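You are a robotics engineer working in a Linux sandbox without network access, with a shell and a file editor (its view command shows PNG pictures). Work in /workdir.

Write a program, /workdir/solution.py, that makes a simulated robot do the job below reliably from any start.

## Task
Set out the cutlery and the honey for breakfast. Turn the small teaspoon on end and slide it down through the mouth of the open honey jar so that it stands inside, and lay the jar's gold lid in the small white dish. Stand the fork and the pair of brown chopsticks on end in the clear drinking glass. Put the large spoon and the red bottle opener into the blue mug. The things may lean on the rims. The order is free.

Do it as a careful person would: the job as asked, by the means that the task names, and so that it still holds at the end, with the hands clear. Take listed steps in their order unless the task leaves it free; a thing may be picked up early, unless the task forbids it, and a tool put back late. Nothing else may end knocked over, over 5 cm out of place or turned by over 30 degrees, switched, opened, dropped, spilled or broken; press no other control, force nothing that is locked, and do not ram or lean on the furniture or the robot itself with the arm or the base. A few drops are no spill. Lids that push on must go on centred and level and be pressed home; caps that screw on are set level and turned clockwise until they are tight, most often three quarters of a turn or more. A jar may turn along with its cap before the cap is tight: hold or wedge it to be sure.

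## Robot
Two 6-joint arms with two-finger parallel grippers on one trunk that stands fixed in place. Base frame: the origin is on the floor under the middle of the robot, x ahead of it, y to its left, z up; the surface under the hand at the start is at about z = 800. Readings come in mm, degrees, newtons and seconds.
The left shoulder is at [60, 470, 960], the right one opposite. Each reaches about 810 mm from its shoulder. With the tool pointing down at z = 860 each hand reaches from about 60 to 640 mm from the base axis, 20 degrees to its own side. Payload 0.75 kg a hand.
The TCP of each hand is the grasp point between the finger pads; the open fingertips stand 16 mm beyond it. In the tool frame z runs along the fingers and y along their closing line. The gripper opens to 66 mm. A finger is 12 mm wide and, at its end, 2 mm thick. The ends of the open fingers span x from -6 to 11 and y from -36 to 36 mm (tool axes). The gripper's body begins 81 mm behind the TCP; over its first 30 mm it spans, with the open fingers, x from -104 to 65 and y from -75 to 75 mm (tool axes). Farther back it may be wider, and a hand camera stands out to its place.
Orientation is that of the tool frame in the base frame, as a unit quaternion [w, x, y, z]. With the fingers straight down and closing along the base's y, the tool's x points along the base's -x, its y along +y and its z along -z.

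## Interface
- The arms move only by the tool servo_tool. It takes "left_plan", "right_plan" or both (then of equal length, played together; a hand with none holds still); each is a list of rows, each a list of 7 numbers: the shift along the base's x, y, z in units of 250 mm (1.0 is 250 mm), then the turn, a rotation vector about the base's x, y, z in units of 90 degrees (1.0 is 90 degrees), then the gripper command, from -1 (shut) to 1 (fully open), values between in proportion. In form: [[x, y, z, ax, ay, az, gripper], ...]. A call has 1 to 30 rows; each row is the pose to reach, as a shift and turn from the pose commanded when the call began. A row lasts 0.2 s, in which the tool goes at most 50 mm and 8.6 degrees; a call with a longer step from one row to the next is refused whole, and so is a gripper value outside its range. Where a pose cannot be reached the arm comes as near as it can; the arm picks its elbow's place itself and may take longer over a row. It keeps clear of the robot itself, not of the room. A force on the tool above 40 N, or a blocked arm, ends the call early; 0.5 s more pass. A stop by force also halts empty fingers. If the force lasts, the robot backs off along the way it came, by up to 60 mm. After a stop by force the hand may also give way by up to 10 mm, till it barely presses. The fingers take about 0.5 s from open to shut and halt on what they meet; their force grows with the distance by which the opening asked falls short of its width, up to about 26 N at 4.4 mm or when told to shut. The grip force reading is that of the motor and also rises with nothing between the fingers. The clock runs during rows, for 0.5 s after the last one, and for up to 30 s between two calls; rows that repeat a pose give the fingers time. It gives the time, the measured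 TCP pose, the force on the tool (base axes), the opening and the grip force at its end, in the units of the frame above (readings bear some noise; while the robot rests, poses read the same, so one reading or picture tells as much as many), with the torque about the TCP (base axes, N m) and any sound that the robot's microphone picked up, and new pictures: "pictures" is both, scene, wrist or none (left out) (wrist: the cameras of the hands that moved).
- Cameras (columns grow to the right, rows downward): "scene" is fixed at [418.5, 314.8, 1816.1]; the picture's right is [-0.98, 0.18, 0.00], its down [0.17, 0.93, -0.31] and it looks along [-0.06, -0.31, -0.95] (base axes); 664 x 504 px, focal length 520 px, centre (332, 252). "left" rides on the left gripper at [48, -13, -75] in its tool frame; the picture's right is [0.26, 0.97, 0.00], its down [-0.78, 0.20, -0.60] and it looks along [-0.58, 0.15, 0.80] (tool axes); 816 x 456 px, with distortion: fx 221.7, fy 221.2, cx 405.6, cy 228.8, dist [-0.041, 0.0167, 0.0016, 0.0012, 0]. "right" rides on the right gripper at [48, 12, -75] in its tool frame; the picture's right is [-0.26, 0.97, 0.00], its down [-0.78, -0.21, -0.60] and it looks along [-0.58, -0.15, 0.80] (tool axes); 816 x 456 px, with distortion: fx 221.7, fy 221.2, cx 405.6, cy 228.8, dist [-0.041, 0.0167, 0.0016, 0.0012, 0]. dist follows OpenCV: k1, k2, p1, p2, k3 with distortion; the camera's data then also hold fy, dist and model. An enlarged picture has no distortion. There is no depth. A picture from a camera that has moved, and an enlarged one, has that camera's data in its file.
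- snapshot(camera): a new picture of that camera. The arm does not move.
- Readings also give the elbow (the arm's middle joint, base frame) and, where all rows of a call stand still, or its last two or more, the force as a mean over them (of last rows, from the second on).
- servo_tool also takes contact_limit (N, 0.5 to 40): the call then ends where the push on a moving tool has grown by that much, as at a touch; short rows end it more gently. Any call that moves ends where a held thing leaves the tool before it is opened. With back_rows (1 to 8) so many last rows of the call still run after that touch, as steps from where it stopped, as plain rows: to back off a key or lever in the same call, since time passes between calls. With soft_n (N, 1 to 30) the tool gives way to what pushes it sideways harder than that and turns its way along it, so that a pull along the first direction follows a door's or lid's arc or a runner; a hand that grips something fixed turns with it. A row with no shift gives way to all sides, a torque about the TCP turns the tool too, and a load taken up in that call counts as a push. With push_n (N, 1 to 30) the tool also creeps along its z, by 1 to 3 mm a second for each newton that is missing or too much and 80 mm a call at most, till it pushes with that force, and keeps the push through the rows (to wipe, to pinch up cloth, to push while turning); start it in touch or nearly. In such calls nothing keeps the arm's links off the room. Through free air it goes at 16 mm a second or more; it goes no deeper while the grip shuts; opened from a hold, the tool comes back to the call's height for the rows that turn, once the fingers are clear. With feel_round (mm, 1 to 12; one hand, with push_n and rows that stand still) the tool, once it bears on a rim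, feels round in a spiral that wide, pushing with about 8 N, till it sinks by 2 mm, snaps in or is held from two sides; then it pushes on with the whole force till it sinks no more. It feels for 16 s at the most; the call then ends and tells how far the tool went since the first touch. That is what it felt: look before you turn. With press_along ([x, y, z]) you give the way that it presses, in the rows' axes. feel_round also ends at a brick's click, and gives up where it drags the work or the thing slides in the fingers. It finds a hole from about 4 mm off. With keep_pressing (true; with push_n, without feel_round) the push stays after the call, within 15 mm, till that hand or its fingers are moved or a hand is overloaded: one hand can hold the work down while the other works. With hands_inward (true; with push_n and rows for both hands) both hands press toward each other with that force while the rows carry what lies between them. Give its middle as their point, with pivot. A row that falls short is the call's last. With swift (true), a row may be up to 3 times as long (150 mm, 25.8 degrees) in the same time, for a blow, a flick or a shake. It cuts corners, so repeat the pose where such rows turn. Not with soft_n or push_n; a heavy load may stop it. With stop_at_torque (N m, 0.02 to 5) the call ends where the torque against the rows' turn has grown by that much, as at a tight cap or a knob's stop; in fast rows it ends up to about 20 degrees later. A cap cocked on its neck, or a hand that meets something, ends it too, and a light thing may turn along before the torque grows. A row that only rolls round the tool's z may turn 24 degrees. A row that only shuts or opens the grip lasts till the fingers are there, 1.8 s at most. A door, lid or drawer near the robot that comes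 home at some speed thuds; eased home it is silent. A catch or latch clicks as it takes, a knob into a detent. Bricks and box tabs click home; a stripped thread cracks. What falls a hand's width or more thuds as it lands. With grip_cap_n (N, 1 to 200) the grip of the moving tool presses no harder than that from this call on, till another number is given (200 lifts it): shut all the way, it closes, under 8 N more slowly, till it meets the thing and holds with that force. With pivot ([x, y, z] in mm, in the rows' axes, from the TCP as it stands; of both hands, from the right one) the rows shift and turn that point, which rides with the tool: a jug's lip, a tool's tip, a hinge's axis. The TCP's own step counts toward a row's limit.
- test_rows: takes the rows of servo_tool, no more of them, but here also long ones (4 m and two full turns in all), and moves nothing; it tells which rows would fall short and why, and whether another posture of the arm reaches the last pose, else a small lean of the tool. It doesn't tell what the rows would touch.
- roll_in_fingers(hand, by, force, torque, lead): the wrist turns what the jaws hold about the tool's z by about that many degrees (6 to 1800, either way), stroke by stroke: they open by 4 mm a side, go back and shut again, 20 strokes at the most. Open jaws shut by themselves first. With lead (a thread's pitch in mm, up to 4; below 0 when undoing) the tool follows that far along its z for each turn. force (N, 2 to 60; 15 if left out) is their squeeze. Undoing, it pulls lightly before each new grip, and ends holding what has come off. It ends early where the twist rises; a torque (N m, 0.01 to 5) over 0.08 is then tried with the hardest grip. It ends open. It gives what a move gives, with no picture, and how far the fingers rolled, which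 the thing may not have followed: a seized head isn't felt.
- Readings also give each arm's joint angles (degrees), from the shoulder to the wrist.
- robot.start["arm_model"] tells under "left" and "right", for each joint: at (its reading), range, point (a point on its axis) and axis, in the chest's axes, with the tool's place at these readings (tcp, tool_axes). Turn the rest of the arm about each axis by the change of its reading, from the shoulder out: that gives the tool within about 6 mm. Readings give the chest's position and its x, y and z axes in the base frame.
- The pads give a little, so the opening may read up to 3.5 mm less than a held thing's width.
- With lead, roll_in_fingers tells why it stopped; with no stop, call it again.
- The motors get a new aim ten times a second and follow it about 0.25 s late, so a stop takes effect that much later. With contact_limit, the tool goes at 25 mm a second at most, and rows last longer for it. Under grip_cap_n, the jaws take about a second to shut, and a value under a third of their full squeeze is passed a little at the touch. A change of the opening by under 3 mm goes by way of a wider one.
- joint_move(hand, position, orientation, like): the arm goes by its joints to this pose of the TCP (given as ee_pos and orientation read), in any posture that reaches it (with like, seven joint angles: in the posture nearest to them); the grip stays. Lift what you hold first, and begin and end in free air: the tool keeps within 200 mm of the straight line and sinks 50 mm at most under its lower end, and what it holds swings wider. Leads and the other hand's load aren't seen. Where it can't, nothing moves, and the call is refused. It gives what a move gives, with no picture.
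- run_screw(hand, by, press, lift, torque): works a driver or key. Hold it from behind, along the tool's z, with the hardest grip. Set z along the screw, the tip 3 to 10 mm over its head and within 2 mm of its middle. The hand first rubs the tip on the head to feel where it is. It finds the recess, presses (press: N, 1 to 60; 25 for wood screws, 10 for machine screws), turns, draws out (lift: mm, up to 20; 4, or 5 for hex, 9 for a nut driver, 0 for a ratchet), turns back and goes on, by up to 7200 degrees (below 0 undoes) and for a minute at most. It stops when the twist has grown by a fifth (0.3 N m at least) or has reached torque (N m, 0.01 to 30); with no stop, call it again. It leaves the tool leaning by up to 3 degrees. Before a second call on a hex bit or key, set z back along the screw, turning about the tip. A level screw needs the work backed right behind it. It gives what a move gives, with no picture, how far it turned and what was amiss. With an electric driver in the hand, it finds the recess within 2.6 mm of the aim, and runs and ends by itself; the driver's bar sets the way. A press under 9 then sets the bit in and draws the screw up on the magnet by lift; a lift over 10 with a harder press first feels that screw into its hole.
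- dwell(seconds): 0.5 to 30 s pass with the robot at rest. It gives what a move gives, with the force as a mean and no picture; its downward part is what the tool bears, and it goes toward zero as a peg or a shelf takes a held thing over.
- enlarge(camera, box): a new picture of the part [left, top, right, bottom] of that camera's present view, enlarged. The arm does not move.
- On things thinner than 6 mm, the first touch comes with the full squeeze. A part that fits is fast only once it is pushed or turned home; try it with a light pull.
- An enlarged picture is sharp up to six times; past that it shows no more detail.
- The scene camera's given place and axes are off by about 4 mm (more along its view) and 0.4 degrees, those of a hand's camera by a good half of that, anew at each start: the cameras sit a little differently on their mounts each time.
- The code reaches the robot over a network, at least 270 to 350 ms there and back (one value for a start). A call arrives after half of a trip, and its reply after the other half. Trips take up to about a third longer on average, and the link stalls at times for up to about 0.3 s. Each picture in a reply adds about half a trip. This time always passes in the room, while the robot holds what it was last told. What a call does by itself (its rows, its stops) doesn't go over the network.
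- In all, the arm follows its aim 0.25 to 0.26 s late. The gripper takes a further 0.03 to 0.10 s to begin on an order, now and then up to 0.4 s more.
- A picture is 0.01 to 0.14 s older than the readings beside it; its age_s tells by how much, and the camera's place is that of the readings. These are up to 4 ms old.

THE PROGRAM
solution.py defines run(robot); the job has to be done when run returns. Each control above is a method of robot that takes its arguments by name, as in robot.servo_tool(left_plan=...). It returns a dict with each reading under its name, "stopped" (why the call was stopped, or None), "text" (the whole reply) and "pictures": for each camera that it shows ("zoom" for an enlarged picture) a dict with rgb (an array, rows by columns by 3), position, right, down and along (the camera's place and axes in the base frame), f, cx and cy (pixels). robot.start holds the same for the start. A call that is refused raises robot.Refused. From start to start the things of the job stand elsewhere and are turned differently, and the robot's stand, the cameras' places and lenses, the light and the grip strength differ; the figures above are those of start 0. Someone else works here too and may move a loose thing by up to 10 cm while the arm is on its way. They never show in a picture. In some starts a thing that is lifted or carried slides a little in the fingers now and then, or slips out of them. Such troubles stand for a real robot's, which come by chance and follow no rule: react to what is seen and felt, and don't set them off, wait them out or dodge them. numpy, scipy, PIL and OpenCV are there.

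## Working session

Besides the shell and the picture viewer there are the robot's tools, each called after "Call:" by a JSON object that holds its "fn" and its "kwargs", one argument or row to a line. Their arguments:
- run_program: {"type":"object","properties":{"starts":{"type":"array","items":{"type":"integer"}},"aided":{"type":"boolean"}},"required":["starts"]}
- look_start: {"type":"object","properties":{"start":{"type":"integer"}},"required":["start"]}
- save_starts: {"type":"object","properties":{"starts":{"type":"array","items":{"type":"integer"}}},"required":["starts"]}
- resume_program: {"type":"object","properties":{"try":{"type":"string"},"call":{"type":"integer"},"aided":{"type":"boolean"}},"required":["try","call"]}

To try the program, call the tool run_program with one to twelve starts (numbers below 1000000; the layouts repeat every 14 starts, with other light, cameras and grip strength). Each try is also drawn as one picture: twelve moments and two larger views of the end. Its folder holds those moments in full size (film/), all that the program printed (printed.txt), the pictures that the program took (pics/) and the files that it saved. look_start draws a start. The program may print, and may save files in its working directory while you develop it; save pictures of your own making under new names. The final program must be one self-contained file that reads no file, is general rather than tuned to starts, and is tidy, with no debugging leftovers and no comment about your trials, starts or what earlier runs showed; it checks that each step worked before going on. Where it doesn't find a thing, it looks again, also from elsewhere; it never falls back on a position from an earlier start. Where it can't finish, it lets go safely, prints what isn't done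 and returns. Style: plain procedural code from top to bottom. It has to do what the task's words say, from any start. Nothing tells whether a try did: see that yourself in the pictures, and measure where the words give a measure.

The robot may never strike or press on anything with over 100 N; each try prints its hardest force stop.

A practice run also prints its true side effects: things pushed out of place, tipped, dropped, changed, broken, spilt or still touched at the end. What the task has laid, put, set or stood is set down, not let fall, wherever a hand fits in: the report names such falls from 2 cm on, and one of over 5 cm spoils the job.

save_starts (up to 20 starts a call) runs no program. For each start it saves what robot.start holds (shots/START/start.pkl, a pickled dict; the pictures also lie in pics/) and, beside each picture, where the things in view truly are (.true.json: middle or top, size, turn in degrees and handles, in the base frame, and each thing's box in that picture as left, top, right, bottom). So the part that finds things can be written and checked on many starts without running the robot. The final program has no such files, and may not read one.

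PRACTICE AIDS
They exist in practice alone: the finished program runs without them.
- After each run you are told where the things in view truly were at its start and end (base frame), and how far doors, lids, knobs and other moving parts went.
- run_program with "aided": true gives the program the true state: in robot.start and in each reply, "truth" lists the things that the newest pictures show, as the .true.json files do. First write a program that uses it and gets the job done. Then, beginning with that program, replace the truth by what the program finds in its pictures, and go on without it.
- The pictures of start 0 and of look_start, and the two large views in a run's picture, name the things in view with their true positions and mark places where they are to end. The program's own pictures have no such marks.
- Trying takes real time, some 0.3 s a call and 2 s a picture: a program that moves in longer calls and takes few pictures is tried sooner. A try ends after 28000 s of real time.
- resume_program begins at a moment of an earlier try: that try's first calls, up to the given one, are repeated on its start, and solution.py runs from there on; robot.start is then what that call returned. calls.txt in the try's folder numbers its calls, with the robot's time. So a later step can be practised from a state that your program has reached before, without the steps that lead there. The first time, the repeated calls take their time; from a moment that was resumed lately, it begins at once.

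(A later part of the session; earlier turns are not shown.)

```bash
cd /workdir && cat src/20_calib.py src/30_shapes.py
```

```text
# ---------------------------------------------------------------- calibration
# The pattern of the counter, as the scene camera maps it, is found again in the hand cameras' pictures.
# That gives the joints' offsets and the errors of all three camera mounts.

MAP_AREA, MAP_STEP, PATCH = (200, 790, -520, 540), 1.5, 14
EXPECTED_ERRORS = {"left": [1.5, 1, 1.5, 4, 3, 3], "right": [1.5, 1, 1.5, 4, 3, 3],
                   "left camera": [1.5, 1.5, 1.5, 0.2, 0.2, 0.2], "right camera": [1.5, 1.5, 1.5, 0.2, 0.2, 0.2],
                   "scene camera": [4, 4, 6, 0.4, 0.4, 0.4]}


def pattern(colours, seen):
    """The counter's pattern at an even contrast, and where the counter is bare."""
    smooth = cv2.GaussianBlur(colours, (0, 0), 0.8)
    grey = smooth.mean(-1)
    filled = np.where(seen, grey, np.median(grey[seen]) if seen.any() else 0)
    ground = cv2.medianBlur(np.clip(filled, 0, 255).astype(np.uint8), 31).astype(np.float32)
    odd = (grey + 8 > 1.7 * (ground + 8)) | (grey > 110) | (np.ptp(smooth, axis=-1) > 10 + 0.25 * grey) | ~seen
    bare = (cv2.dilate(odd.astype(np.uint8), np.ones((5, 5), np.uint8)) == 0).astype(np.float32)

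    def blur(a, sigma):
        return cv2.GaussianBlur(a * bare, (0, 0), sigma) / (cv2.GaussianBlur(bare, (0, 0), sigma) + 1e-4)

    fine = blur(np.log(colours.mean(-1) + 8), 1.3)
    detail = fine - blur(fine, 6)
    return np.tanh(0.7 * detail / (np.sqrt(blur(detail ** 2, 6)) + 0.015)) * bare, bare


def map_counter(views):
    points = plane(MAP_AREA, MAP_STEP)
    state["map"] = {"points": points, "pattern": pattern(*mosaic(views, points))[0],
                    "view": views[0], "eye": camera_pose(views[0])}


def correlate(view, eye, reach):
    """Patches of the view, put on the map by this camera pose, and how well each fits the map round there."""
    points = state["map"]["points"]
    colours, seen = sample(view, points, eye)
    mine, bare = pattern(colours, seen & (unit(place(eye) - points)[..., 2] > 0.35))
    known = cv2.copyMakeBorder(state["map"]["pattern"], reach, reach, reach, reach, cv2.BORDER_CONSTANT)
    usable = cv2.blur(bare, (2 * PATCH + 1, 2 * PATCH + 1), borderType=cv2.BORDER_CONSTANT) > 0.65
    step = max(7, int(np.sqrt(usable.sum() / 250)))
    cells = [(i, j) for i in range(PATCH, usable.shape[0] - PATCH, step)
             for j in range(PATCH, usable.shape[1] - PATCH, step) if usable[i, j]]
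    fits = [cv2.matchTemplate(known[i - PATCH:i + PATCH + 1 + 2 * reach, j - PATCH:j + PATCH + 1 + 2 * reach],
                              mine[i - PATCH:i + PATCH + 1, j - PATCH:j + PATCH + 1], cv2.TM_CCOEFF_NORMED)
            for i, j in cells]
    return np.array([points[cell] for cell in cells]), np.array(fits)


def rough_pose(view):
    """The camera pose, within a wide range, at which most patches fit the map."""
    reach, eye = 36, camera_pose(view)
    places, fits = correlate(view, eye, reach)
    if len(places) < 10:
        return eye
    rays = carried(inv(eye), places)
    slopes = np.array([hit_table(eye @ nudge(e / 2), rays) - hit_table(eye @ nudge(-e / 2), rays) for e in np.eye(6)])
    fits = np.array([cv2.dilate(np.maximum(fit, 0) ** 3, np.ones((3, 3))) for fit in fits])

    def score(guesses, _):
        cell = np.clip(np.rint(np.tensordot(guesses, slopes[..., :2], 1) / MAP_STEP).astype(int) + reach, 0, 2 * reach)
        return fits[np.arange(len(fits)), cell[..., 0], cell[..., 1]].mean(-1)

    return eye @ nudge(search(score, np.array([8, 8, 8, 3.5, 3.5, 3.5]), range(12), 5000, 1000)[0])


def match_to_map(view, eye, reach):
    """Pairs of rays, from this view and from the scene camera, to the same spots of the counter."""
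    mine, theirs, weights = [], [], []
    for spot, fit in zip(*correlate(view, eye, reach)):
        i, j = np.unravel_index(fit.argmax(), fit.shape)
        if fit[i, j] < 0.5 or not (0 < i < 2 * reach and 0 < j < 2 * reach):
            continue
        peak = [k - reach + 0.5 * (a - c) / (a + c - 2 * b - 1e-9)
                for k, (a, b, c) in ((i, fit[i - 1:i + 2, j]), (j, fit[i, j - 1:j + 2]))]
        mine.append(spot)
        theirs.append(spot + MAP_STEP * np.r_[peak, 0])
        weights.append(min(1, (fit[i, j] - 0.3) / 0.5) * min(1, 250 / norm(spot - place(eye))))
    return {"view": view, "weights": np.array(weights)[:, None], "mine": carried(inv(eye), np.reshape(mine, (-1, 3))),
            "theirs": carried(inv(state["map"]["eye"]), np.reshape(theirs, (-1, 3)))}


def mismatch(match, errors):
    return (hit_table(camera_pose(match["view"], errors), match["mine"])
            - hit_table(camera_pose(state["map"]["view"], errors), match["theirs"]))[:, :2]


def fit_errors(softness):
    """Fit all errors to the matches; a match that is more than softness mm off counts little."""
    names = list(EXPECTED_ERRORS)
    scale = np.concatenate([EXPECTED_ERRORS[name] for name in names])
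    x = np.concatenate([state["errors"][name] for name in names])
    weights = np.vstack([match["weights"] for match in state["matches"]])

    def misses(x):
        errors = dict(zip(names, x.reshape(-1, 6)))
        return np.vstack([mismatch(match, errors) for match in state["matches"]])

    for _ in range(2):
        r = misses(x)
        J = np.stack([(misses(x + 0.01 * e) - r) / 0.01 for e in np.eye(len(x))], -1)
        step = np.zeros(len(x))
        for _ in range(10):
            w = 0.5 * weights / (1 + np.sum((r + J @ step) ** 2, -1, keepdims=True) / softness ** 2)
            A = (J * w[..., None]).reshape(-1, len(x))
            step = -np.linalg.solve(A.T @ A + np.diag(scale ** -2.0), A.T @ (r * w).ravel() + x / scale ** 2)
        x = x + step
    state["errors"] = dict(zip(names, x.reshape(-1, 6)))


def agreeing(match):
    return int(np.sum(norm(mismatch(match, state["errors"]), axis=1) < 2))


def calibrate(scene_views, views):
    """Fit the errors to the hand cameras' views; tells for each hand how many of its views agree with the fit."""
    map_counter(scene_views)
    state["matches"] = [match_to_map(view, rough_pose(view), 6) for view in views]
    for softness in (30, 8, 3):
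        fit_errors(softness)
    for reach, softness in ((8, 2.5), (4, 1.5)):
        map_counter(scene_views)
        state["matches"] = [match_to_map(view, camera_pose(view), reach) for view in views]
        fit_errors(softness)
    return {hand: sum(agreeing(m) >= 30 for m in state["matches"] if m["view"]["camera"] == hand) for hand in HANDS}
# ---------------------------------------------------------------- the things' shapes

# A piece of cutlery lies along its own x, from the handle's end, with z up from the counter. Each row is a
# section: x, half width, height of its edges, and how far it bulges below and above them.
CUTLERY = {
    "teaspoon": [(0, 1.5, 1.5, 1, 1), (1.5, 3.5, 1.5, 1, 1), (5, 4.8, 1.8, 1, 1), (20, 4.7, 3.5, 1, 1), (45, 3.9, 7, 1, 1),
                 (75, 2.9, 11.5, 1, 1), (88, 2.4, 12.5, 1, 1), (94, 3.3, 12, 2, 0), (98, 8.3, 11.5, 4.5, 0),
                 (105, 12.3, 11, 8, 0), (110, 14, 10.5, 9.5, 0), (116, 14.5, 10, 10, 0), (123, 13.6, 10, 9, 0),
                 (130, 11, 9.5, 7, 0), (135, 8, 9.5, 4.5, 0), (140, 3, 9.5, 1, 0)],
    "large spoon": [(0, 2, 1.5, 1, 1), (2, 4.6, 1.5, 1, 1), (7, 6.4, 1.8, 1, 1), (20, 6.4, 3.3, 1, 1), (60, 5.3, 8.8, 1, 1),
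                    (100, 3.9, 15, 1, 1), (119, 3.2, 16.5, 1, 1), (128, 4, 15.5, 2.5, 0), (134, 11, 15, 6, 0),
                    (140, 15.5, 14, 10, 0), (149, 19, 13.5, 12.5, 0), (157, 20, 13, 13, 0), (167, 19, 12.5, 11.5, 0),
                    (177, 15.5, 12, 9, 0), (185, 10.5, 12, 6, 0), (190, 4, 12, 1, 0)],
    "fork": [(0, 1.5, 1.5, 1, 1), (2, 4.2, 1.5, 1, 1), (7, 5.8, 2, 1, 1), (40, 5.2, 5, 1, 1), (90, 3.2, 11, 1, 1),
             (108, 2.5, 12, 1, 1), (117, 3.3, 10.7, 1, 1), (125, 6.5, 8, 1, 1), (135, 10.5, 5, 1, 1), (146, 12.5, 2.5, 1, 1),
             (162, 12.3, 2, 1, 1), (178, 11.8, 8, 1, 1), (195.5, 11, 21, 1, 1)],
    "bottle opener": [(0, 6, 11, 6, 6), (8, 10.3, 11, 10.3, 10.3), (30, 11.8, 11, 11, 11.8), (57, 10.3, 11, 10.3, 10.3),
                      (89, 7.7, 11, 7.7, 7.7), (90, 5.5, 11, 5.5, 5.5), (98, 5.5, 11, 5.5, 5.5), (101, 11, 11, 1.5, 1.5),
                      (106, 18, 11, 1.5, 1.5), (112, 21, 11, 1.5, 1.5), (136, 20.8, 11, 1.5, 1.5),
                      (140.5, 16, 11, 1.5, 1.5), (142, 10, 11, 1.5, 1.5)],
    "chopsticks": [(0, 7.3, 4, 3.5, 3.5), (25.5, 7.3, 4, 3.5, 3.5), (26, 8.8, 4, 4, 4), (76, 8.8, 4, 4, 4),
                   (77, 6.8, 4, 3, 3), (230.5, 5, 4, 1.7, 1.7)],
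}
# Edges inside a piece's outline, each from one (x, y) to another: tines, the opener's hole, the paper band.
MARKS = {"fork": [(152, y, 192, y) for y in (-8.8, -4.8, -1.8, 1.8, 4.8, 8.8)],
         "bottle opener": [(116, -14, 131, -14), (116, 14, 131, 14), (134, -11, 134, 11)],
         "chopsticks": [(26, -7, 26, 7), (76, -7, 76, 7)]}

# A round thing stands on its own origin. Each row is a circle: radius, height, and how far round it shows to
# either side of the viewer. FLANKS gives the outer wall, as radius and height at its foot and at its top.
ROUND = {"jar": [(26.5, 95, 180), (22.5, 95, 180), (31, 82, 80), (35, 65, 110), (35.5, 5, 80)],
         "glass": [(39.3, 92, 180), (37.5, 92, 180), (34.5, 4, 80), (26, 10, 180)],
         "mug": [(39.5, 95, 180), (35.5, 95, 180), (38, 2, 80)],
         "dish": [(42.5, 30, 180), (23.5, 10, 180)],
         "lid": [(28.7, 14, 180), (29.5, 1, 80)]}
FLANKS = {"jar": (35.5, 8, 35.5, 64), "glass": (34.5, 4, 39.5, 90), "mug": (39, 4, 39.5, 93)}
FLOOR = {"jar": 5.0, "glass": 12.0, "mug": 7.0, "dish": 10.0}
GOALS = {"lid": "dish", "teaspoon": "jar", "bottle opener": "mug", "large spoon": "mug", "fork": "glass", "chopsticks": "glass"}


def length(name):
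    return float(CUTLERY[name][-1][0])


def sections(name, x):
    """Half width, height, lower and upper bulge of a piece of cutlery at these distances from its handle's end."""
    rows = np.array(CUTLERY[name], float)
    return [np.interp(x, rows[:, 0], rows[:, k]) for k in (1, 2, 3, 4)]


def spine(name, x):
    """Points along the middle of a piece of cutlery, in its own frame."""
    _, z, below, above = sections(name, x)
    return np.stack([np.asarray(x, float), 0 * z, z + (above - below) / 2], -1)


def middle(name):
    return spine(name, length(name) / 2) if name in CUTLERY else np.zeros(3)


def strokes_along(points):
    return np.stack([points[1:], points[:-1]], 1)


def outline(name, eye):
    """Short strokes, as pairs of points in the thing's frame, along the edges that show from the point eye."""
    if name in ROUND:
        lines = [radius * heading(bearing(eye) + np.linspace(-arc, arc, arc // 7 + 2)) + height * UP
                 for radius, height, arc in ROUND[name]]
        if name in FLANKS and norm(eye[:2]) > 100:
            foot, low, top, high = FLANKS[name]
            edge = np.degrees(np.arccos(top / norm(eye[:2])))
            lines += [np.linspace(foot * out + low * UP, top * out + high * UP, 7)
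                      for out in heading(bearing(eye) + np.array([edge, -edge]))]
        return np.vstack([strokes_along(line) for line in lines])
    rows = np.array(CUTLERY[name], float)
    rows = np.vstack([rows[0] * [1, 0, 1, 0, 0], rows, rows[-1] * [1, 0, 1, 0, 0]])
    way = np.r_[0, np.cumsum(norm(np.diff(rows[:, :2], axis=0) * [1, 1.5], axis=1))]
    x, width, z, below, above = (np.interp(np.linspace(0, way[-1], 42), way, column) for column in rows.T)
    sight = unit(eye - spine(name, x))
    lines = []
    for side in (1, -1):
        ny, nz = side * sight[:, 2], -side * sight[:, 1]
        depth = np.where(nz > 0, above, below)
        reach = np.hypot(width * ny, depth * nz) + 1e-6
        lines.append(np.stack([x, width ** 2 * ny / reach, z + depth ** 2 * nz / reach], -1))
    for mark in MARKS.get(name, ()):
        points = np.linspace(mark[:2], mark[2:], 4)
        _, z, _, above = sections(name, points[:, 0])
        lines.append(np.c_[points, z + np.sign(eye[2]) * above])
    return np.vstack([strokes_along(line) for line in lines])


# ---------------------------------------------------------------- fitting shapes to pictures

BLURS = (4, 2, 1, 0.5)


def edge_field(image, noise=1.2):
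    """The direction of the edges as a doubled angle; its length is near one on an edge that stands out."""
    image = cv2.GaussianBlur(image.astype(np.float32), (0, 0), 0.9)
    gx, gy = (cv2.Sobel(image, cv2.CV_32F, *order, scale=1 / 8) for order in ((1, 0), (0, 1)))
    xx, xy, yy = (gx * gx).mean(-1), (gx * gy).mean(-1), (gy * gy).mean(-1)
    around = cv2.GaussianBlur(np.sqrt(xx + yy), (0, 0), 8) ** 2
    return np.dstack([yy - xx, -2 * xy]) / (xx + yy + 2 * around + noise ** 2)[..., None]


def arms_in(view):
    """Balls that fill the arms, other than the camera's own, as they stood when the picture was taken."""
    return np.vstack([arm_balls(hand, q + state["errors"][hand], gap)
                      for hand, (q, gap) in view["arms"].items() if hand != view["camera"]])


def hidden(points, eye, balls):
    """Which points the balls hide from the point eye."""
    sight = unit(eye - points)
    offset = balls[:, :3] - points[:, None]
    along = np.clip(np.sum(offset * sight[:, None], -1), 0, norm(eye - points, axis=1)[:, None])
    return np.any(norm(offset - along[..., None] * sight[:, None], axis=-1) < balls[:, 3], 1)


def witnesses_of(views, name, pose, anywhere=False):
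    """From each view that shows enough of a thing at this pose, what is needed to rate poses near it.

    With anywhere, the pose is only a rough guess: all strokes count, and the edges of the arms are wiped out instead.
    """
    witnesses = []
    for view in views:
        if "field" not in view:
            view["field"] = edge_field(view["rgb"].astype(np.float32) - view.get("before", 0))
        eye, field, arms = camera_pose(view), view["field"].copy(), arms_in(view)
        strokes = outline(name, 1e5 * UP if anywhere else place(inv(pose) @ eye))
        points = carried(pose, strokes.mean(1))
        if anywhere:
            arms = arms[shows(view, arms[:, :3], eye) | (carried(inv(eye), arms[:, :3])[:, 2] > 150)]
            radii = view["f"] * arms[:, 3] / norm(arms[:, :3] - place(eye), axis=1)
            for spot, radius in zip(project(view, arms[:, :3], eye), radii):
                cv2.circle(field, spot.astype(int).tolist(), int(radius), (0, 0), -1)
        else:
            strokes = strokes[shows(view, points, eye) & ~hidden(points, place(eye), arms)]
        if len(strokes) >= 12:
            pixel = view["f"] / norm(points.mean(0) - place(eye))
            fields = [cv2.GaussianBlur(field, (0, 0), max(0.5, blur * pixel)) * max(1, blur) for blur in BLURS]
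            witnesses.append({"view": view, "eye": eye, "strokes": strokes, "fields": fields})
    return witnesses


def rate(witnesses, poses, level):
    """How well the outline at each pose lies on the views' edges, at one of the blurs."""
    agreements = []
    for seen in witnesses:
        ends = project(seen["view"], carried(poses, seen["strokes"].reshape(-1, 3)), seen["eye"])
        a, b = ends[:, 0::2], ends[:, 1::2]
        dx, dy = np.moveaxis(b - a, -1, 0)
        field = pick(seen["fields"][level], (a + b) / 2)
        agreements.append((field[..., 0] * (dx * dx - dy * dy) + field[..., 1] * 2 * dx * dy) / (dx * dx + dy * dy + 0.1))
    return np.hstack(agreements).mean(-1)


def fit(name, views, pose, spread, frame=None):
    """The pose near the given one at which a thing fits the views best, and the mean agreement there.

    spread gives the likely shifts and turns in the axes of frame, or about the thing's middle in the base's axes.
    """
    frame = shift(carried(pose, [middle(name)])[0]) if frame is None else frame
    spread = np.array(spread, float)
    witnesses = witnesses_of(views, name, pose)
    if not witnesses:
        return pose, 0.0

    def score(guesses, level):
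        return (rate(witnesses, frame @ nudge(guesses) @ inv(frame) @ pose, level)
                - 0.004 * np.sum((guesses / (spread + 1e-6)) ** 2, -1))

    best = frame @ nudge(search(score, spread, (0, 0, 1, 1, 1, 2, 2, 2, 3, 3, 3, 3))[0]) @ inv(frame) @ pose
    return best, float(rate(witnesses, best[None], 3)[0])
```

```bash
cd /workdir && cat src/40_find.py src/50_space.py
```

```text
# ---------------------------------------------------------------- finding the things

CELL = 2.0
# The things in the order in which they are sought, each with the least agreement that counts as seeing it.
CONVINCING = {"lid": 0.25, "mug": 0.22, "dish": 0.25, "bottle opener": 0.22, "jar": 0.14, "glass": 0.13,
              "chopsticks": 0.24, "large spoon": 0.24, "fork": 0.24, "teaspoon": 0.24}


def top_view(views, area):
    """Edges and colours of an area of the counter, from views that were taken from one place."""
    colours, seen = mosaic(views, plane(area, CELL / 2))
    field = edge_field(colours, 1.0) * cv2.erode(seen.astype(np.uint8), np.ones((7, 7), np.uint8))[..., None]
    return {"views": views, "area": area, "eye": place(camera_pose(views[0])), "colours": cv2.blur(colours, (3, 3)),
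            "field": cv2.GaussianBlur(field, (0, 0), 1.4)}


def top_pixels(top, points):
    """The pixels of a top view at which points above the counter appear."""
    eye = top["eye"]
    spots = eye[:2] + (points[..., :2] - eye[:2]) * (eye[2] - TABLE) / (eye[2] - points[..., 2:])
    return ((spots - [top["area"][0], top["area"][2]]) / (CELL / 2))[..., ::-1]


def telltale(name, top, pose):
    """Whether a thing at this pose has its own colour, and the pose, with the mug's handle turned to where it is blue."""
    rings = np.vstack([radius * heading(np.arange(0, 360, 15)) for radius in (14, 20, 25)])
    spots = {"lid": rings + 14 * UP, "dish": rings + 20 * UP, "jar": rings / 2 + 88 * UP,
             "bottle opener": spine("bottle opener", np.arange(8, 85, 4)),
             "mug": [(x, y, z) for x, z in ((71, 42), (71, 54), (68, 65), (62, 73), (54, 77)) for y in (-3, 0, 3)]}
    if name not in spots:
        return True, pose
    poses = pose @ spin("z", np.arange(0, 360, 3) if name == "mug" else [0])
    r, g, b = np.moveaxis(pick(top["colours"], top_pixels(top, carried(poses, spots[name]))) + 3, -1, 0)
    gold, white = (r > 1.2 * b) & (g > 1.1 * b), (r > 85) & (g > 85) & (b > 85)
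    red, blue = (r > 1.22 * g) & (r > 1.22 * b), (b > 1.3 * r) & (b > g + 14)
    share = {"lid": gold, "dish": white, "jar": red, "bottle opener": red, "mug": blue}[name].mean(-1)
    return share.max() > 0.4, poses[share.argmax()]


def candidates(name, top, area):
    """The poses in an area at which a thing's outline best meets the edges of a top view, the best first."""
    strokes = outline(name, 1e5 * UP)
    weights = np.ones(len(strokes))
    if name in CUTLERY:
        # An edge that runs on beyond the ends belongs to something else.
        beyond = [[(x, y, 3), (x + 1, y, 3)] for y in (-4, 4) for d in (10, 18, 26, 34) for x in (-d, length(name) + d)]
        strokes, weights = np.vstack([strokes, beyond]), np.r_[weights, np.full(len(beyond), -2.0)]
    centre = middle(name) * [1, 1, 0]
    spots, slopes = strokes.mean(1) - centre, bearing(strokes[:, 0] - strokes[:, 1])
    heights = 4 * np.rint(spots[:, 2] / 4) if name in CUTLERY else np.rint(spots[:, 2] / 2) * 2
    pad = int(norm(spots[:, :2], axis=1).max() / CELL) + 2
    grid = plane(np.add(area, pad * CELL * np.array([-1, 1, -1, 1])), CELL)
    rows, columns = np.array(grid.shape[:2]) - 2 * pad
    fields = {z: pick(top["field"], top_pixels(top, grid + z * UP)) for z in set(heights)}
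    layers = {(z, k): field @ np.float32(heading(30 * k)[:2] * [-1, 1]) for z, field in fields.items() for k in range(12)}

    best, best_yaw = np.full((rows, columns), -99, np.float32), np.zeros((rows, columns))
    for yaw in range(0, 360, 3) if name in CUTLERY else [0]:
        total = np.zeros((rows, columns), np.float32)
        cells = np.rint(carried(spin("z", yaw), spots)[:, :2] / CELL).astype(int) + pad
        for (i, j), z, k, weight in zip(cells, heights, np.rint((slopes + yaw) / 15).astype(int) % 12, weights):
            cv2.scaleAdd(layers[z, k][i:i + rows, j:j + columns], weight, total, total)
        best_yaw[total > best] = yaw
        best = np.maximum(best, total)
    peaks = np.argwhere((best >= cv2.dilate(best, np.ones((9, 9)))) & (best > 0))
    return [(shift(grid[i + pad, j + pad]) @ spin("z", best_yaw[i, j]) @ shift(-centre), best[i, j] / np.sum(weights > 0))
            for i, j in peaks[np.argsort(-best[tuple(peaks.T)])[:40]]]


def body(name, pose):
    """Balls that fill a thing at this pose."""
    if name in FLOOR:
        _, radius, height = WALLS[name]
        return np.array([np.r_[place(pose) + z * UP, radius] for z in np.linspace(10, height - 20, 4)])
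    return balls_at(pose, thing_balls(name))


def explained(name, pose, top, others):
    """Whether most of what would be a thing at this pose is, in the top view, one of the other things."""
    mine = top_pixels(top, body(name, pose)[:, :3])
    covered = np.zeros(len(mine), bool)
    for other, where in others.items():
        balls = body(other, where)
        covered |= np.any(cdist(mine, top_pixels(top, balls[:, :3])) * CELL / 2 < balls[:, 3] + 4, 1)
    return covered.mean() > 0.45


def lying_spread(name, size):
    return [size, size, 0, 0, 0, size / 2 if name in CUTLERY else 0]


def find(name, top, area, others):
    """The pose of a thing that lies or stands on the counter and its agreement with the top view's pictures, or None."""
    found = []
    for pose, rough in candidates(name, top, area):
        if len(found) == 4 or found and rough < 0.72 * found[0][2]:
            break
        if telltale(name, top, pose)[0] and not explained(name, pose, top, others):
            found.append(fit(name, top["views"], pose, lying_spread(name, 3)) + (rough,))
    pose, score, _ = max(found, key=lambda entry: entry[1], default=(None, 0, 0))
    note(name, [(round(f[1], 2), round(float(f[2]), 2)) for f in found], level=1)  # DEV
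    return (telltale(name, top, pose)[1], score) if score > CONVINCING[name] else None


def standing(name, end, views):
    """The pose in which a piece, with that end down, leans in its vessel, and its agreement with the views."""
    vessel = GOALS[name]
    centre, (inner, _, height) = place(state["things"][vessel]), WALLS[vessel]
    foot, shaft = spine(name, np.array([length(name), length(name) - 95] if end == 1 else [0, 95]))
    along_x = spin("y", np.degrees(np.arctan2(*(shaft - foot)[[2, 0]]))) @ shift(-foot)
    spread = np.array([180, 180, 12, 8, 6, 5.0])

    def poses(numbers):
        azimuth, roll, out, aside, lift, slack = numbers.T
        low = np.stack([np.clip(out - 14, -inner, 10), np.clip(aside, -25, 25), FLOOR[vessel] + np.abs(lift)], -1)
        way = np.stack([inner - 2 - np.abs(slack), 0 * slack, height + 0 * slack], -1) - low
        return (shift(centre) @ spin("z", azimuth) @ shift(low) @ spin("z", bearing(way))
                @ spin("y", angle_between(way, UP) - 90) @ spin("x", roll) @ along_x)

    def score(guesses, level):
        return rate(witnesses, poses(guesses), level) - 0.004 * np.sum((guesses / spread)[:, 2:] ** 2, -1)

    witnesses = witnesses_of(views, name, poses(0 * spread), anywhere=True)
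    for seen in witnesses:
        seen["strokes"] = seen["strokes"][norm(seen["strokes"][:, 0] - foot, axis=1) > (0 if vessel == "glass" else 60)]
    best, agreement = search(score, spread, (0, 0, 0, 0, 1, 1, 1, 1, 2, 2, 2, 2), 8000, 1000)
    return poses(best), agreement
# ---------------------------------------------------------------- free space

JOINT_RANGE = np.array([[-120, -98, 28, -169, 24, -169], [120, 64, 165, 169, 116, 169]], float)
WALLS = {"jar": (23, 35, 96), "glass": (34, 39.5, 92), "mug": (35, 39.5, 95), "dish": (39, 42.5, 30), "lid": (-99, 30, 14)}
CLUTTER_HEIGHT = 50.0
PINCH = np.array([2.0, 0.0, 12.0])

# Balls (x, y, z, radius) in the tool's frame. A finger's y counts from its pad.
FINGER = np.array([(2, 2, 12, 5), (2, 4, 1, 8), (-5, 8, -15, 10), (6, 8, -15, 10), (-11, 11, -32, 13), (10, 11, -32, 13),
                   (-17, 13, -50, 15), (14, 13, -50, 15), (-11, 13, -68, 16), (10, 13, -68, 16)], float)
PALM = np.array([(0, y, -88, 26) for y in (-58, -29, 0, 29, 58)]
                + [(-12, 0, -115, 35), (-12, 0, -150, 35), (-92, -8, -116, 27), (-92, 8, -116, 27), (-62, 0, -118, 27),
                   (53, -14, -84, 18), (53, 14, -84, 18), (35, 0, -100, 20), (0, 0, -168, 46), (0, 0, -200, 48)], float)


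def balls_at(pose, balls):
    centres = carried(pose, balls[:, :3])
    return np.concatenate([centres, np.broadcast_to(balls[:, 3:], centres.shape[:-1] + (1,))], -1)


def thing_balls(name):
    """Balls that fill a piece of cutlery, the lid or the mug's handle, in the thing's frame."""
    if name == "lid":
        return np.array([np.r_[22 * heading(a)[:2], 7, 7.5] for a in range(0, 360, 30)])
    if name == "mug":
        return np.array([(x, 0, z, 12) for x in (50, 66) for z in (28, 44, 60, 76)], float)
    x = np.linspace(4, length(name) - 4, 16)
    width, _, below, above = sections(name, x)
    radius = np.maximum(np.minimum(width, 6), np.maximum(width / 2.5, (below + above) / 2))
    rows = [np.c_[spine(name, x) + side * (width - radius)[:, None] * [0, 1, 0], radius][width > radius + 1] for side in (1, -1)]
    return np.vstack([np.c_[spine(name, x), radius]] + rows)


def arm_balls(hand, q, gap):
    """Balls that fill the fingers, the rest of the hand and the forearm, in that order."""
    elbow, wrist, tool = links(hand, q)
    finger = FINGER + [0, gap / 2, 0, 0]
    forearm = np.stack([wrist + t * (elbow - wrist) for t in (0.2, 0.4, 0.6, 0.8, 1)], -2)
    return np.concatenate([balls_at(tool, np.vstack([finger, finger * [1, -1, 1, 1], PALM])),
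                           np.concatenate([forearm, 0 * forearm[..., :1] + 42], -1)], -2)


def distances(balls, obstacles):
    """Each ball's distance from the nearest of the obstacles, which are balls too; far ones come out as 99."""
    room = np.full(balls.shape[:-1], 99.0)
    reach = balls[..., 3:] + obstacles[:, 3].max() + 40
    near = np.all((balls[..., :3] > obstacles[:, :3].min(0) - reach) & (balls[..., :3] < obstacles[:, :3].max(0) + reach), -1)
    if near.any():
        room[near] = (cdist(balls[near][:, :3], obstacles[:, :3]) - obstacles[:, 3]).min(1) - balls[near][:, 3]
    return room


def from_things(balls, without=()):
    """The least distance between these balls and the things on the counter."""
    room = np.full(balls.shape[:-1], 99.0)
    low = balls[..., 2] - balls[..., 3] < TABLE + 280
    part, least = balls[low], room[low]
    for name, pose in state["things"].items():
        if name in without:
            continue
        if name in WALLS:
            inner, outer, height = WALLS[name]
            radius = np.hypot(*(part[:, :2] - place(pose)[:2]).T)
            out, up = np.maximum(inner - radius, radius - outer), part[:, 2] - place(pose)[2] - height
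            wall = np.hypot(np.maximum(out, 0), np.maximum(up, 0)) + np.minimum(np.maximum(out, up), 0)
            least = np.minimum(least, wall - part[:, 3])
        if name in CUTLERY or name == "mug":
            least = np.minimum(least, distances(part, balls_at(pose, thing_balls(name))))
    room[low] = least
    return room.min(-1)


def on_counter(points):
    return (points[..., 0] > 260) & (points[..., 0] < 600) & (points[..., 1] > -350) & (points[..., 1] < 430)


def clearance(hand, q, gap, without=()):
    """Room round the arm at each row of joint angles; the fingers' distance from the counter is not counted."""
    balls = arm_balls(hand, q, gap)
    x, y, z, r = np.moveaxis(balls, -1, 0)
    row = min([place(state["things"][name])[0] for name in FLOOR if name in state["things"]], default=0)
    floor = np.where(x + r > row, TABLE + CLUTTER_HEIGHT, TABLE + 10)
    room = np.minimum(np.minimum(770 - x, 620 - np.abs(y)), np.where(np.arange(len(r.T)) < 2 * len(FINGER), 999, z - floor)) - r
    other = OTHER[hand]
    stands = np.array([np.r_[SHOULDER[h] - drop * UP, 85] for h in HANDS for drop in (20, 110)])
    arm = arm_balls(other, joints(other), FULL_OPENING) + [0, 0, 0, 12]
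    robot = np.minimum(distances(balls, arm).min(-1), distances(balls[..., :-5, :], stands).min(-1))
    return np.minimum(np.minimum(room.min(-1), robot), from_things(balls, without))


def joint_room(hand, q):
    """Degrees to the nearest end of the range that the program uses."""
    q = q - state["errors"][hand]
    return np.minimum(q - JOINT_RANGE[0], JOINT_RANGE[1] - q).min(-1)


def shortfall(value, wanted):
    """Zero where the value is at least what is wanted, one where it is zero, and growing as a square."""
    return np.maximum(1 - value / wanted, 0) ** 2


def route(hand, goal, gap, held=None):
    """A short, smooth and free path of joint angles to the goal, or None. held is (name, pose in the hand)."""
    start = joints(hand)
    without = held[:1] if held else ()
    other = arm_balls(OTHER[hand], joints(OTHER[hand]), FULL_OPENING)

    def paths(bends, count):
        t = np.linspace(0, 1, count)[:, None]
        return start + t * (goal - start) + np.sin(np.pi * t * [1, 2, 3]) @ bends.reshape(-1, 3, 6)

    def room_along(q):
        tool = forward(hand, q)
        room = np.minimum(clearance(hand, q, gap, without), place(tool)[..., 2] - TABLE - 18)
        if not held:
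            return room, place(tool)
        balls = balls_at(tool @ held[1], thing_balls(held[0]))
        free = np.minimum((balls[..., 2] - balls[..., 3] - TABLE).min(-1), distances(balls, other).min(-1))
        return np.minimum(room, np.minimum(free, from_things(balls, without))), balls[..., :3].mean(-2)

    def score(bends, _):
        q = paths(bends, 26)
        room, track = room_along(q)
        steps = np.diff(track, axis=1)
        cost = (np.sum(np.diff(q, axis=1) ** 2, (1, 2)) / 1000 + np.sum(steps ** 2, (1, 2)) / (1000 if held else 8000)
                + np.sum(shortfall(room, 35) + 10 * shortfall(room, 14) + 3 * shortfall(joint_room(hand, q), 3), 1))
        return -cost - (track[..., 2].mean(1) / 25 if held else 0)

    for size in (0, 1, 2):
        spread = size * np.outer([1, 0.5, 0.3], [8, 10, 12, 15, 15, 15]).ravel()
        bends = search(score, spread, range(14), 300, 120)[0] if size else spread
        q = paths(bends, 120)[0]
        room = room_along(q)[0]
        wanted = min(room[0] - 2, room[-1] - 2, 8 if size else 35)
        if room.min() >= wanted and joint_room(hand, q).min() >= min(joint_room(hand, start), 0) - 2 and (size or not held):
            return q
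    return None


def line(hand, a, b):
    """Joint angles along the straight way from pose a to pose b."""
    t = np.linspace(0, 1, 12)[:, None]
    return inverse(hand, shift(place(a) + t * (place(b) - place(a))) @ turn(t * turn_between(a, b)) @ shift(-place(a)) @ a)


# ---------------------------------------------------------------- moving

def droop(hand, q):
    """By how much each joint rests off its command through weight, and by how much more or less through friction."""
    def energy(q):
        elbow, wrist, tool = links(hand, q)
        return 9.81e-3 * (0.9 * carried(tool, [[-20, 0, -110]])[..., 0, 2] + 0.48 * wrist[..., 2] + 0.89 * elbow[..., 2])

    torque = (energy(q[..., None, :]) - energy(q[..., None, :] + 0.01 * np.eye(6))) / np.radians(0.01)
    return ([0, 0.29, 0.35, 0, 0, 0] + torque * [0, 0.135, 0, 0.7, 0.22, 0],
            0.85 * ([0.2, 0.54, 0.5, 0.18, 0.4, 0.3] + np.abs(torque) * [0, 0.075, 0, 0, 0, 0]))


def follow(robot, hand, path, gap=None, pace=1.0, rest=2):
    """Take the hand along a path of true joint angles, with the fingers at gap; False if the move was stopped."""
    arm = state["arms"][hand]
    arm["gap"] = arm["gap"] if gap is None else gap
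    q = np.vstack([joints(hand), path])
    q = np.array([np.interp(np.linspace(0, len(q) - 1, 600), np.arange(len(q)), column) for column in q.T]).T
    sag, friction = droop(hand, q)
    slack = [arm["slack"]]
    for step in np.diff(q, axis=0):
        slack.append(np.clip(slack[-1] + step / 0.06, -1, 1))
    ahead = q + friction * slack - sag
    commands = arm["aim"] + ahead - ahead[0]

    tools = forward(hand, commands)
    rows_needed = np.r_[0, np.cumsum(np.maximum(norm(np.diff(place(tools), axis=0), axis=1) / 30,
                                                norm(turn_between(tools[:-1], tools[1:]), axis=1) / 6))] / pace
    marks = np.linspace(0, rows_needed[-1], int(rows_needed[-1]) + 2)[1:]
    stops = np.array([np.interp(marks, rows_needed, column) for column in commands.T]).T
    stops = np.vstack([stops] + [stops[-1]] * rest)
    for part in np.array_split(stops, -(-len(stops) // 30)):
        base, tools = forward(hand, arm["aim"]), forward(hand, part)
        rows = np.c_[(place(tools) - place(base)) / 250, turn_between(base, tools) / 90,
                     np.full(len(part), 2 * arm["gap"] / FULL_OPENING - 1)]
        state["reply"] = robot.servo_tool(**{hand + "_plan": rows.tolist()})
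        arm["aim"] = part[-1]
        if state["reply"]["stopped"]:
            q = joints(hand)
            arm.update(aim=q - state["errors"][hand] - droop(hand, q)[0], slack=np.zeros(6))
            return False
    arm["slack"] = slack[-1]
    keep("follow", (hand, q[-1], joints(hand), arm["aim"], arm["slack"], arm["gap"], state["errors"][hand]))  # DEV
    return True


def reach(robot, hand, tool, gap=None, pace=0.6, within=1.5):
    """Go straight to a pose of the tool and correct till it is reached; False if the move was stopped."""
    for attempt in range(4):
        now = hand_pose(hand)
        if attempt and norm(place(tool) - place(now)) < within and norm(turn_between(now, tool)) < within / 2:
            break
        if not follow(robot, hand, line(hand, now, tool)[1:], gap, pace):
            return False
    return True


def travel(robot, hand, goal, gap=None, held=None):
    """Go to these joint angles round all that is in the way; False if there is no way or the move was stopped."""
    path = route(hand, goal, max(opening(hand), gap or 0), held)
    return path is not None and follow(robot, hand, path[1:], gap, 0.8 if held else 1.2)


def set_fingers(robot, hand, gap):
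    return follow(robot, hand, joints(hand), gap, rest=4)


def parking(hand):
    return tool_pose([270, -SIDE[hand] * 480, 1060], SIDE[hand] * 30, 10)


def park(robot, hand):
    """Take an empty hand out of the scene camera's way."""
    goal = inverse(hand, parking(hand))
    return np.abs(goal - joints(hand)).max() < 4 or travel(robot, hand, goal, FULL_OPENING)
```

```bash
cd /workdir && cat src/60_plan.py src/70_look.py
```

```text
# ---------------------------------------------------------------- planning

# Where a piece may be held: which end goes down (1 the head, -1 the handle), the grip's distance from the
# handle's end, and a cost.
HOLDS = {"teaspoon": [(1, 27, 0), (1, 36, 0.3), (1, 18, 0.8)],
         "bottle opener": [(1, 30, 0), (1, 20, 0.3)],
         "large spoon": [(1, 72, 0.3), (1, 54, 0.6), (-1, 114, 0)],
         "fork": [(1, 84, 0), (1, 66, 0.2), (-1, 110, 1.5)],
         "chopsticks": [(1, 112, 0), (1, 92, 0.2), (-1, 112, 0.2), (-1, 128, 0.5)]}
LOOK_HEIGHT, LIFT, RIM_GAP, DROP, BACK_OFF = 90.0, 35.0, 26.0, 4.0, 70.0
IMPOSSIBLE = 1000.0


def barred(allowed):
    return np.where(allowed, 0, IMPOSSIBLE)


def breadth(name, x):
    return 2 * ROUND["lid"][1][0] if name == "lid" else 2 * float(sections(name, x)[0])


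def grasp_pose(name, pose, hold):
    """The tool's pose for a hold on a thing that lies at this pose; the lower fingertip is on the counter."""
    if name == "lid":
        spot, azimuth = carried(pose, [7 * UP])[0], hold["azimuth"]
    else:
        spot, azimuth = carried(pose, [spine(name, hold["x"])])[0], bearing(hold["end"] * pose[:3, 0])
    tool = spin("z", azimuth) @ spin("x", hold["bank"]) @ tool_pose(np.zeros(3), 0, hold["tilt"], hold["roll"])
    tips = carried(tool, [(x, y * hold["gap"] / 2, 16) for x in (-4, 8) for y in (-1, 1)])
    height = TABLE + (6 if name == "lid" else 0) - tips[:, 2].min()
    return shift(np.r_[(spot - axes(tool) @ PINCH)[:2], height]) @ tool


def grasps(name, pose, places=None):
    """The holds that a hand can take on a thing at this pose, each with its cost; the best comes first."""
    if name == "lid":
        holds = [dict(azimuth=azimuth, tilt=tilt, roll=roll, bank=0, gap=FULL_OPENING, end=0, x=0, cost=tilt / 20)
                 for azimuth in range(0, 360, 20) for tilt, roll in ((0, 0), (14, 0), (14, 180), (26, 0))]
    else:
        holds = [dict(end=end, x=x, tilt=tilt, roll=roll, bank=bank, gap=breadth(name, x) + (22 if bank == 0 else 16),
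                      cost=cost + ((tilt - 14) / 22) ** 2 + (bank / min(9, 1.1 * spine(name, x)[2])) ** 2)
                 for end, x, cost in places or HOLDS[name] for tilt in (-22, -12, -3, 6, 14, 22, 30)
                 for roll in (0, 180) for bank in (0, -10, 10, -19, 19)]
    tools = np.array([grasp_pose(name, pose, hold) for hold in holds])
    found = []
    for hand in HANDS:
        q = inverse(hand, shift(np.outer([0, LIFT, LOOK_HEIGHT], UP)) @ tools[:, None])
        spare = np.where(np.ptp(q, axis=1).max(-1) < 60, joint_room(hand, q).min(-1), -1)
        for k in np.flatnonzero(spare > 0):
            room = clearance(hand, q[k], holds[k]["gap"], [name]).min()
            if room > 2:
                cost = holds[k]["cost"] + 4 * shortfall(room, 16) + 2 * shortfall(spare[k], 10)
                found.append(dict(holds[k], hand=hand, tool=tools[k], lifted=q[k, 1], cost=cost))
    return sorted(found, key=lambda hold: hold["cost"])


def ends(name, end):
    """The middle of the part that goes down first, and the direction toward it, in a piece's frame."""
    low, high = (spine(name, x) for x in (length(name) - 22, 10)[::end])
    return low, unit(low - high)


def settings(name, hold, in_hand):
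    """Poses of the tool that would leave a held thing in its vessel, with their costs."""
    vessel = GOALS[name]
    bottom = place(state["things"][vessel]) + (FLOOR[vessel] + DROP) * UP
    if name == "lid":
        return shift(bottom + 7 * UP) @ spin("z", np.arange(0, 360, 15)) @ inv(in_hand), np.zeros(24)
    shared = any(GOALS[other] == vessel for other in state["done"])
    spots = [(0, 0)] + ([(r, a) for r in (11, 20) for a in range(0, 360, 45)] if shared else [(8, 180)] * (vessel != "jar"))
    o = options(azimuth=np.arange(-150, 151, 12.5), lean=(0, 7) if vessel == "jar" else (0, 11, 19), spot=np.arange(len(spots)))
    low, down = ends(name, hold["end"])
    tools = tool_pose(np.zeros(3), o["azimuth"], 90 - hold["tilt"] - o["lean"], 180 - hold["roll"])
    now = axes(tools @ in_hand) @ down
    wanted = -unit(UP + np.tan(np.radians(o["lean"]))[:, None] * heading(o["azimuth"]))
    tools = turn(unit(np.cross(now, wanted)) * angle_between(now, wanted)[:, None]) @ tools
    radius, angle = np.array(spots)[o["spot"]].T
    target = bottom + radius[:, None] * heading(o["azimuth"] + angle)
    balls = balls_at(tools @ in_hand, thing_balls(name))
    offset = np.c_[carried(tools @ in_hand, [low])[:, 0, :2], (balls[..., 2] - balls[..., 3]).min(-1)]
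    return shift(target - offset) @ tools, ((o["lean"] - o["lean"].max()) / 12) ** 2


def release_gap(name, hold):
    return breadth(name, hold["x"]) + (4 if name == "lid" else 24)


def placing(name, hold, in_hand, start, near=0.0):
    """The best way to put a held thing into its vessel, coming from the joint angles start, or None.

    It tells the tool's poses above the rim, at the release and drawn back. near favours ways close to start.
    """
    hand, vessel = hold["hand"], GOALS[name]
    down, cost = settings(name, hold, in_hand)
    rise = WALLS[vessel][2] - FLOOR[vessel] - DROP + RIM_GAP
    away = 0 * place(down) + 50 * UP if name == "lid" else 10 * UP - BACK_OFF * unit(down[:, :3, 2] * [1, 1, 0])
    steps = np.stack([0 * away + t * rise * UP for t in (1, 0.75, 0.5, 0.25, 0)] + [away / 2, away], 1)
    tools = shift(steps) @ down[:, None]
    q = inverse(hand, tools)
    spare = np.where(np.abs(np.diff(q, axis=1)).max((1, 2)) < 25, joint_room(hand, q).min(-1), -1)
    ok = np.flatnonzero(spare > 0)
    if not len(ok):
        return None
    tools, q = tools[ok], q[ok]
    without = [name, vessel] if name == "lid" else [name]
    room = clearance(hand, q, release_gap(name, hold), without).min(-1)
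    inside = from_things(balls_at(tools[:, :5] @ in_hand, thing_balls(name)), [name]).min(-1)
    change = norm(q[:, 0] - start, axis=-1)
    cost = (cost[ok] + 5 * shortfall(room, 18) + 5 * shortfall(inside, 12) + 2 * shortfall(spare[ok], 10)
            + (change / 170) ** 2 + near * change + barred((room > 1) & (inside > -3)))
    k = cost.argmin()
    if cost[k] >= IMPOSSIBLE:
        return None
    return {"above": tools[k, 0], "down": tools[k, 4], "back": tools[k, 6], "joints": q[k], "cost": cost[k],
            "room": room[k], "inside": inside[k]}


def best_plan(name, pose, limit=40):
    """The cheapest pair of a hold and a placing for a thing that lies at this pose, or None."""
    best = None
    for hold in grasps(name, pose)[:limit]:
        if best and hold["cost"] > best["cost"] - 1:
            break
        way = placing(name, hold, inv(hold["tool"]) @ pose, hold["lifted"])
        if way and (not best or hold["cost"] + way["cost"] < best["cost"]):
            best = {"hold": hold, "way": way, "cost": hold["cost"] + way["cost"]}
    return best


def better_place(name, hold):
    """A free place on the counter where a thing can be laid with this hold, and from which it can be served; or None."""
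    o = options(x=np.arange(290, 500, 30), y=np.arange(-330, 400, 40), yaw=np.arange(0, 360, 30))
    poses = shift(np.c_[o["x"], o["y"], 0 * o["x"] + TABLE]) @ spin("z", o["yaw"]) @ shift(-middle(name) * [1, 1, 0])
    balls = balls_at(poses, thing_balls(name))
    free = (from_things(balls, [name]) > 25) & on_counter(balls).all(-1)
    q = inverse(hold["hand"], shift(np.outer([0, LOOK_HEIGHT], UP)) @ (poses @ inv(state["things"][name]) @ hold["tool"])[:, None])
    ok = np.flatnonzero(free & (joint_room(hold["hand"], q).min(-1) > 3))
    ok = ok[clearance(hold["hand"], q[ok], hold["gap"], [name]).min(-1) > 8]
    for k in random.permutation(ok)[:20]:
        if best_plan(name, poses[k], 10):
            return poses[k]
    return None


def viewpoint(hand, targets, worker=None, across=np.zeros(3)):
    """Joint angles from which a hand's camera sees the targets, best along the direction across, or None.

    worker holds the balls of the other arm in the postures that it is going to take.
    """
    worker = arm_balls(OTHER[hand], joints(OTHER[hand]), FULL_OPENING) if worker is None else worker
    o = options(azimuth=np.arange(-170, 171, 10), tilt=(45, 58, 70), distance=(240, 300, 370, 450), roll=(0, 180))
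    sight = tool_pose(np.zeros(3), o["azimuth"], o["tilt"], o["roll"])
    eyes = targets.mean(0) - o["distance"][:, None] * sight[:, :3, 2]
    q = inverse(hand, shift(eyes) @ sight @ spin("y", 20) @ shift([-48, 0, 75]))
    ok = joint_room(hand, q) > 2
    q, eyes, sight, distance = q[ok], eyes[ok], sight[ok, :3, 2], o["distance"][ok]
    if not len(q):
        return None
    room = np.minimum(clearance(hand, q, FULL_OPENING), distances(arm_balls(hand, q, FULL_OPENING), worker).min(-1) - 20)
    rays = targets[:, None] + np.linspace(45, 240, 10)[:, None] * unit(eyes[:, None] - targets)[:, :, None]
    rays = np.concatenate([rays, 0 * rays[..., :1]], -1)
    free = np.minimum(distances(rays, worker).min(-1), from_things(rays))
    cost = (4 * shortfall(room, 40) + 4 * shortfall(free, 12).clip(0, 1).mean(-1) + distance / 300 + 2 * (1 - np.abs(sight @ across))
            + norm(q - joints(hand), axis=-1) / 200 + barred(room > 15))
    return q[cost.argmin()] if cost.min() < IMPOSSIBLE else None
# ---------------------------------------------------------------- looking round

SEARCH_AREA = (230, 720, -480, 500)
# Poses of the left hand from which its camera sees the counter: place, azimuth and tilt. The right hand mirrors them.
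LOOKOUTS = (([430, 250, 1000], 0, -25), ([480, 100, 1000], 80, -20), ([480, 200, 1010], -130, -20),
            ([400, 200, 1020], -30, 30), ([520, 250, 1000], -90, 10), ([380, 130, 1020], 40, -10))


def around(name, pose, margin):
    """Points that enclose a thing with a margin."""
    balls = body(name, pose)
    return (balls[:, None, :3] + (balls[:, None, 3:] + margin) * np.vstack([np.eye(3), -np.eye(3)])).reshape(-1, 3)


def scene_tiles(robot, fine):
    """Enlarged pictures of the scene camera that cover the counter."""
    areas = ([(x - 150, x + 151, y - 140, y + 141) for x in (350, 640) for y in (-380, -125, 130, 390)] if fine
             else [(230, 700, y - 170, y + 171) for y in (-270, 20, 310)])
    return [close_up(robot, "scene", plane(area, 10)) for area in areas]


def lookouts(robot):
    """Take each hand round its lookouts, giving its camera's view at each."""
    for hand in HANDS:
        s = -SIDE[hand]
        for (x, y, z), azimuth, tilt in LOOKOUTS:
            for rise in (0, 70):
                q = inverse(hand, tool_pose([x, s * y, z + rise], s * azimuth, tilt))
                if joint_room(hand, q) > 0 and clearance(hand, q, FULL_OPENING) > 25 and travel(robot, hand, q):
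                    yield snapshot(robot, hand)
                    break
        park(robot, hand)


def others_than(name):
    """The poses of all other things, except those that are in this one."""
    return {other: pose for other, pose in state["things"].items()
            if other != name and not (other in state["done"] and GOALS[other] == name)}


def locate(names, views):
    """Seek things in views that were taken from one place, first round where they were; gives those not found."""
    things, top, missing = state["things"], top_view(views, MAP_AREA), []
    for name in names:
        found = None
        if name in things:
            x, y, _ = carried(things[name], [middle(name)])[0]
            found = find(name, top, (x - 120, x + 120, y - 120, y + 120), others_than(name))
        found = found or find(name, top, SEARCH_AREA, others_than(name))
        if not found:
            missing.append(name)
            continue
        for piece in state["done"]:
            if GOALS[piece] == name:
                things[piece] = shift(place(found[0]) - place(things[name])) @ things[piece]
        things[name] = found[0]
    return missing


def in_vessel(name, end, views):
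    """The pose that a thing would have in its vessel, and whether the views show it there."""
    if name == "lid":
        pose, agreement = fit(name, views, state["things"]["dish"] @ shift((FLOOR["dish"] + 1) * UP), [4, 4, 2, 3, 3, 0])
    else:
        pose, agreement = standing(name, end, views)
    note("in vessel", name, "%.2f" % agreement, versus(name, pose))  # DEV
    keep("in vessel", (name, end, views, state["things"], pose, last_truth()))  # DEV
    return pose, agreement > (0.25 if name == "lid" else 0.2)


def over_rim(vessel):
    """Points above a vessel's mouth, where what stands in it shows."""
    return place(state["things"][vessel]) + np.outer(WALLS[vessel][2] + np.array([0, 35, 85]), UP)


def surroundings(vessel):
    """Points that enclose a vessel and all that may lean out of it or be held over it."""
    reach, height = {"dish": (60, 80), "jar": (60, 270)}.get(vessel, (125, 230))
    return place(state["things"][vessel]) + np.vstack([55 * heading(np.arange(0, 360, 45)),
                                                       reach * heading(np.arange(0, 360, 45)) + height * UP])


def aligned(view, vessel):
    """A hand camera's view with its direction corrected so that the vessel is where it is known to be."""
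    eye, pose = camera_pose(view), state["things"][vessel]
    seen, agreement = fit(vessel, [view], pose, [0, 0, 0, 0.6, 0.6, 0], eye)
    note("aligned %.2f" % agreement, turn_between(pose, seen))  # DEV
    return dict(view, mount=view["mount"] @ inv(eye) @ pose @ inv(seen) @ eye) if agreement > CONVINCING[vessel] else view


def inspect(robot, name):
    """Look into a thing's vessel from above and from both sides; the thing counts as done if it is there."""
    vessel = GOALS[name]
    views = [close_up(robot, "scene", surroundings(vessel))]
    for hand in HANDS:
        q = viewpoint(hand, over_rim(vessel))
        if q is not None and travel(robot, hand, q):
            views.append(aligned(close_up(robot, hand, surroundings(vessel)), vessel))
        park(robot, hand)
    pose, there = in_vessel(name, state["ends"][name], views)
    if there:
        state["things"][name] = pose
        state["done"].append(name)
    return there


def survey(robot, names, tiles=None):
    """Find these things anew, with more and more effort; what stays missing is forgotten."""
    for hand in HANDS:
        park(robot, hand)
    missing = locate(names, tiles or scene_tiles(robot, False))
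    if missing and not tiles:
        missing = locate(missing, scene_tiles(robot, True))
    missing = [name for name in missing if not (name in state["ends"] and inspect(robot, name))]
    for view in lookouts(robot) if missing else ():
        missing = locate(missing, [view])
        if not missing:
            break
    for hand in HANDS:
        park(robot, hand)
    for name in missing:
        state["things"].pop(name, None)
    note("survey", "missing" * bool(missing), *missing, *[versus(name, state["things"][name], 3) for name in names if name in state["things"]])  # DEV


def strays(robot):
    """The things that count as done and yet lie on the counter."""
    top = top_view(scene_tiles(robot, False), MAP_AREA)
    found = {name: find(name, top, SEARCH_AREA, state["things"]) for name in state["done"]}
    note("strays", {name: round(entry[1], 2) for name, entry in found.items() if entry})  # DEV
    return {name: entry[0] for name, entry in found.items() if entry and entry[1] > 0.38}
```

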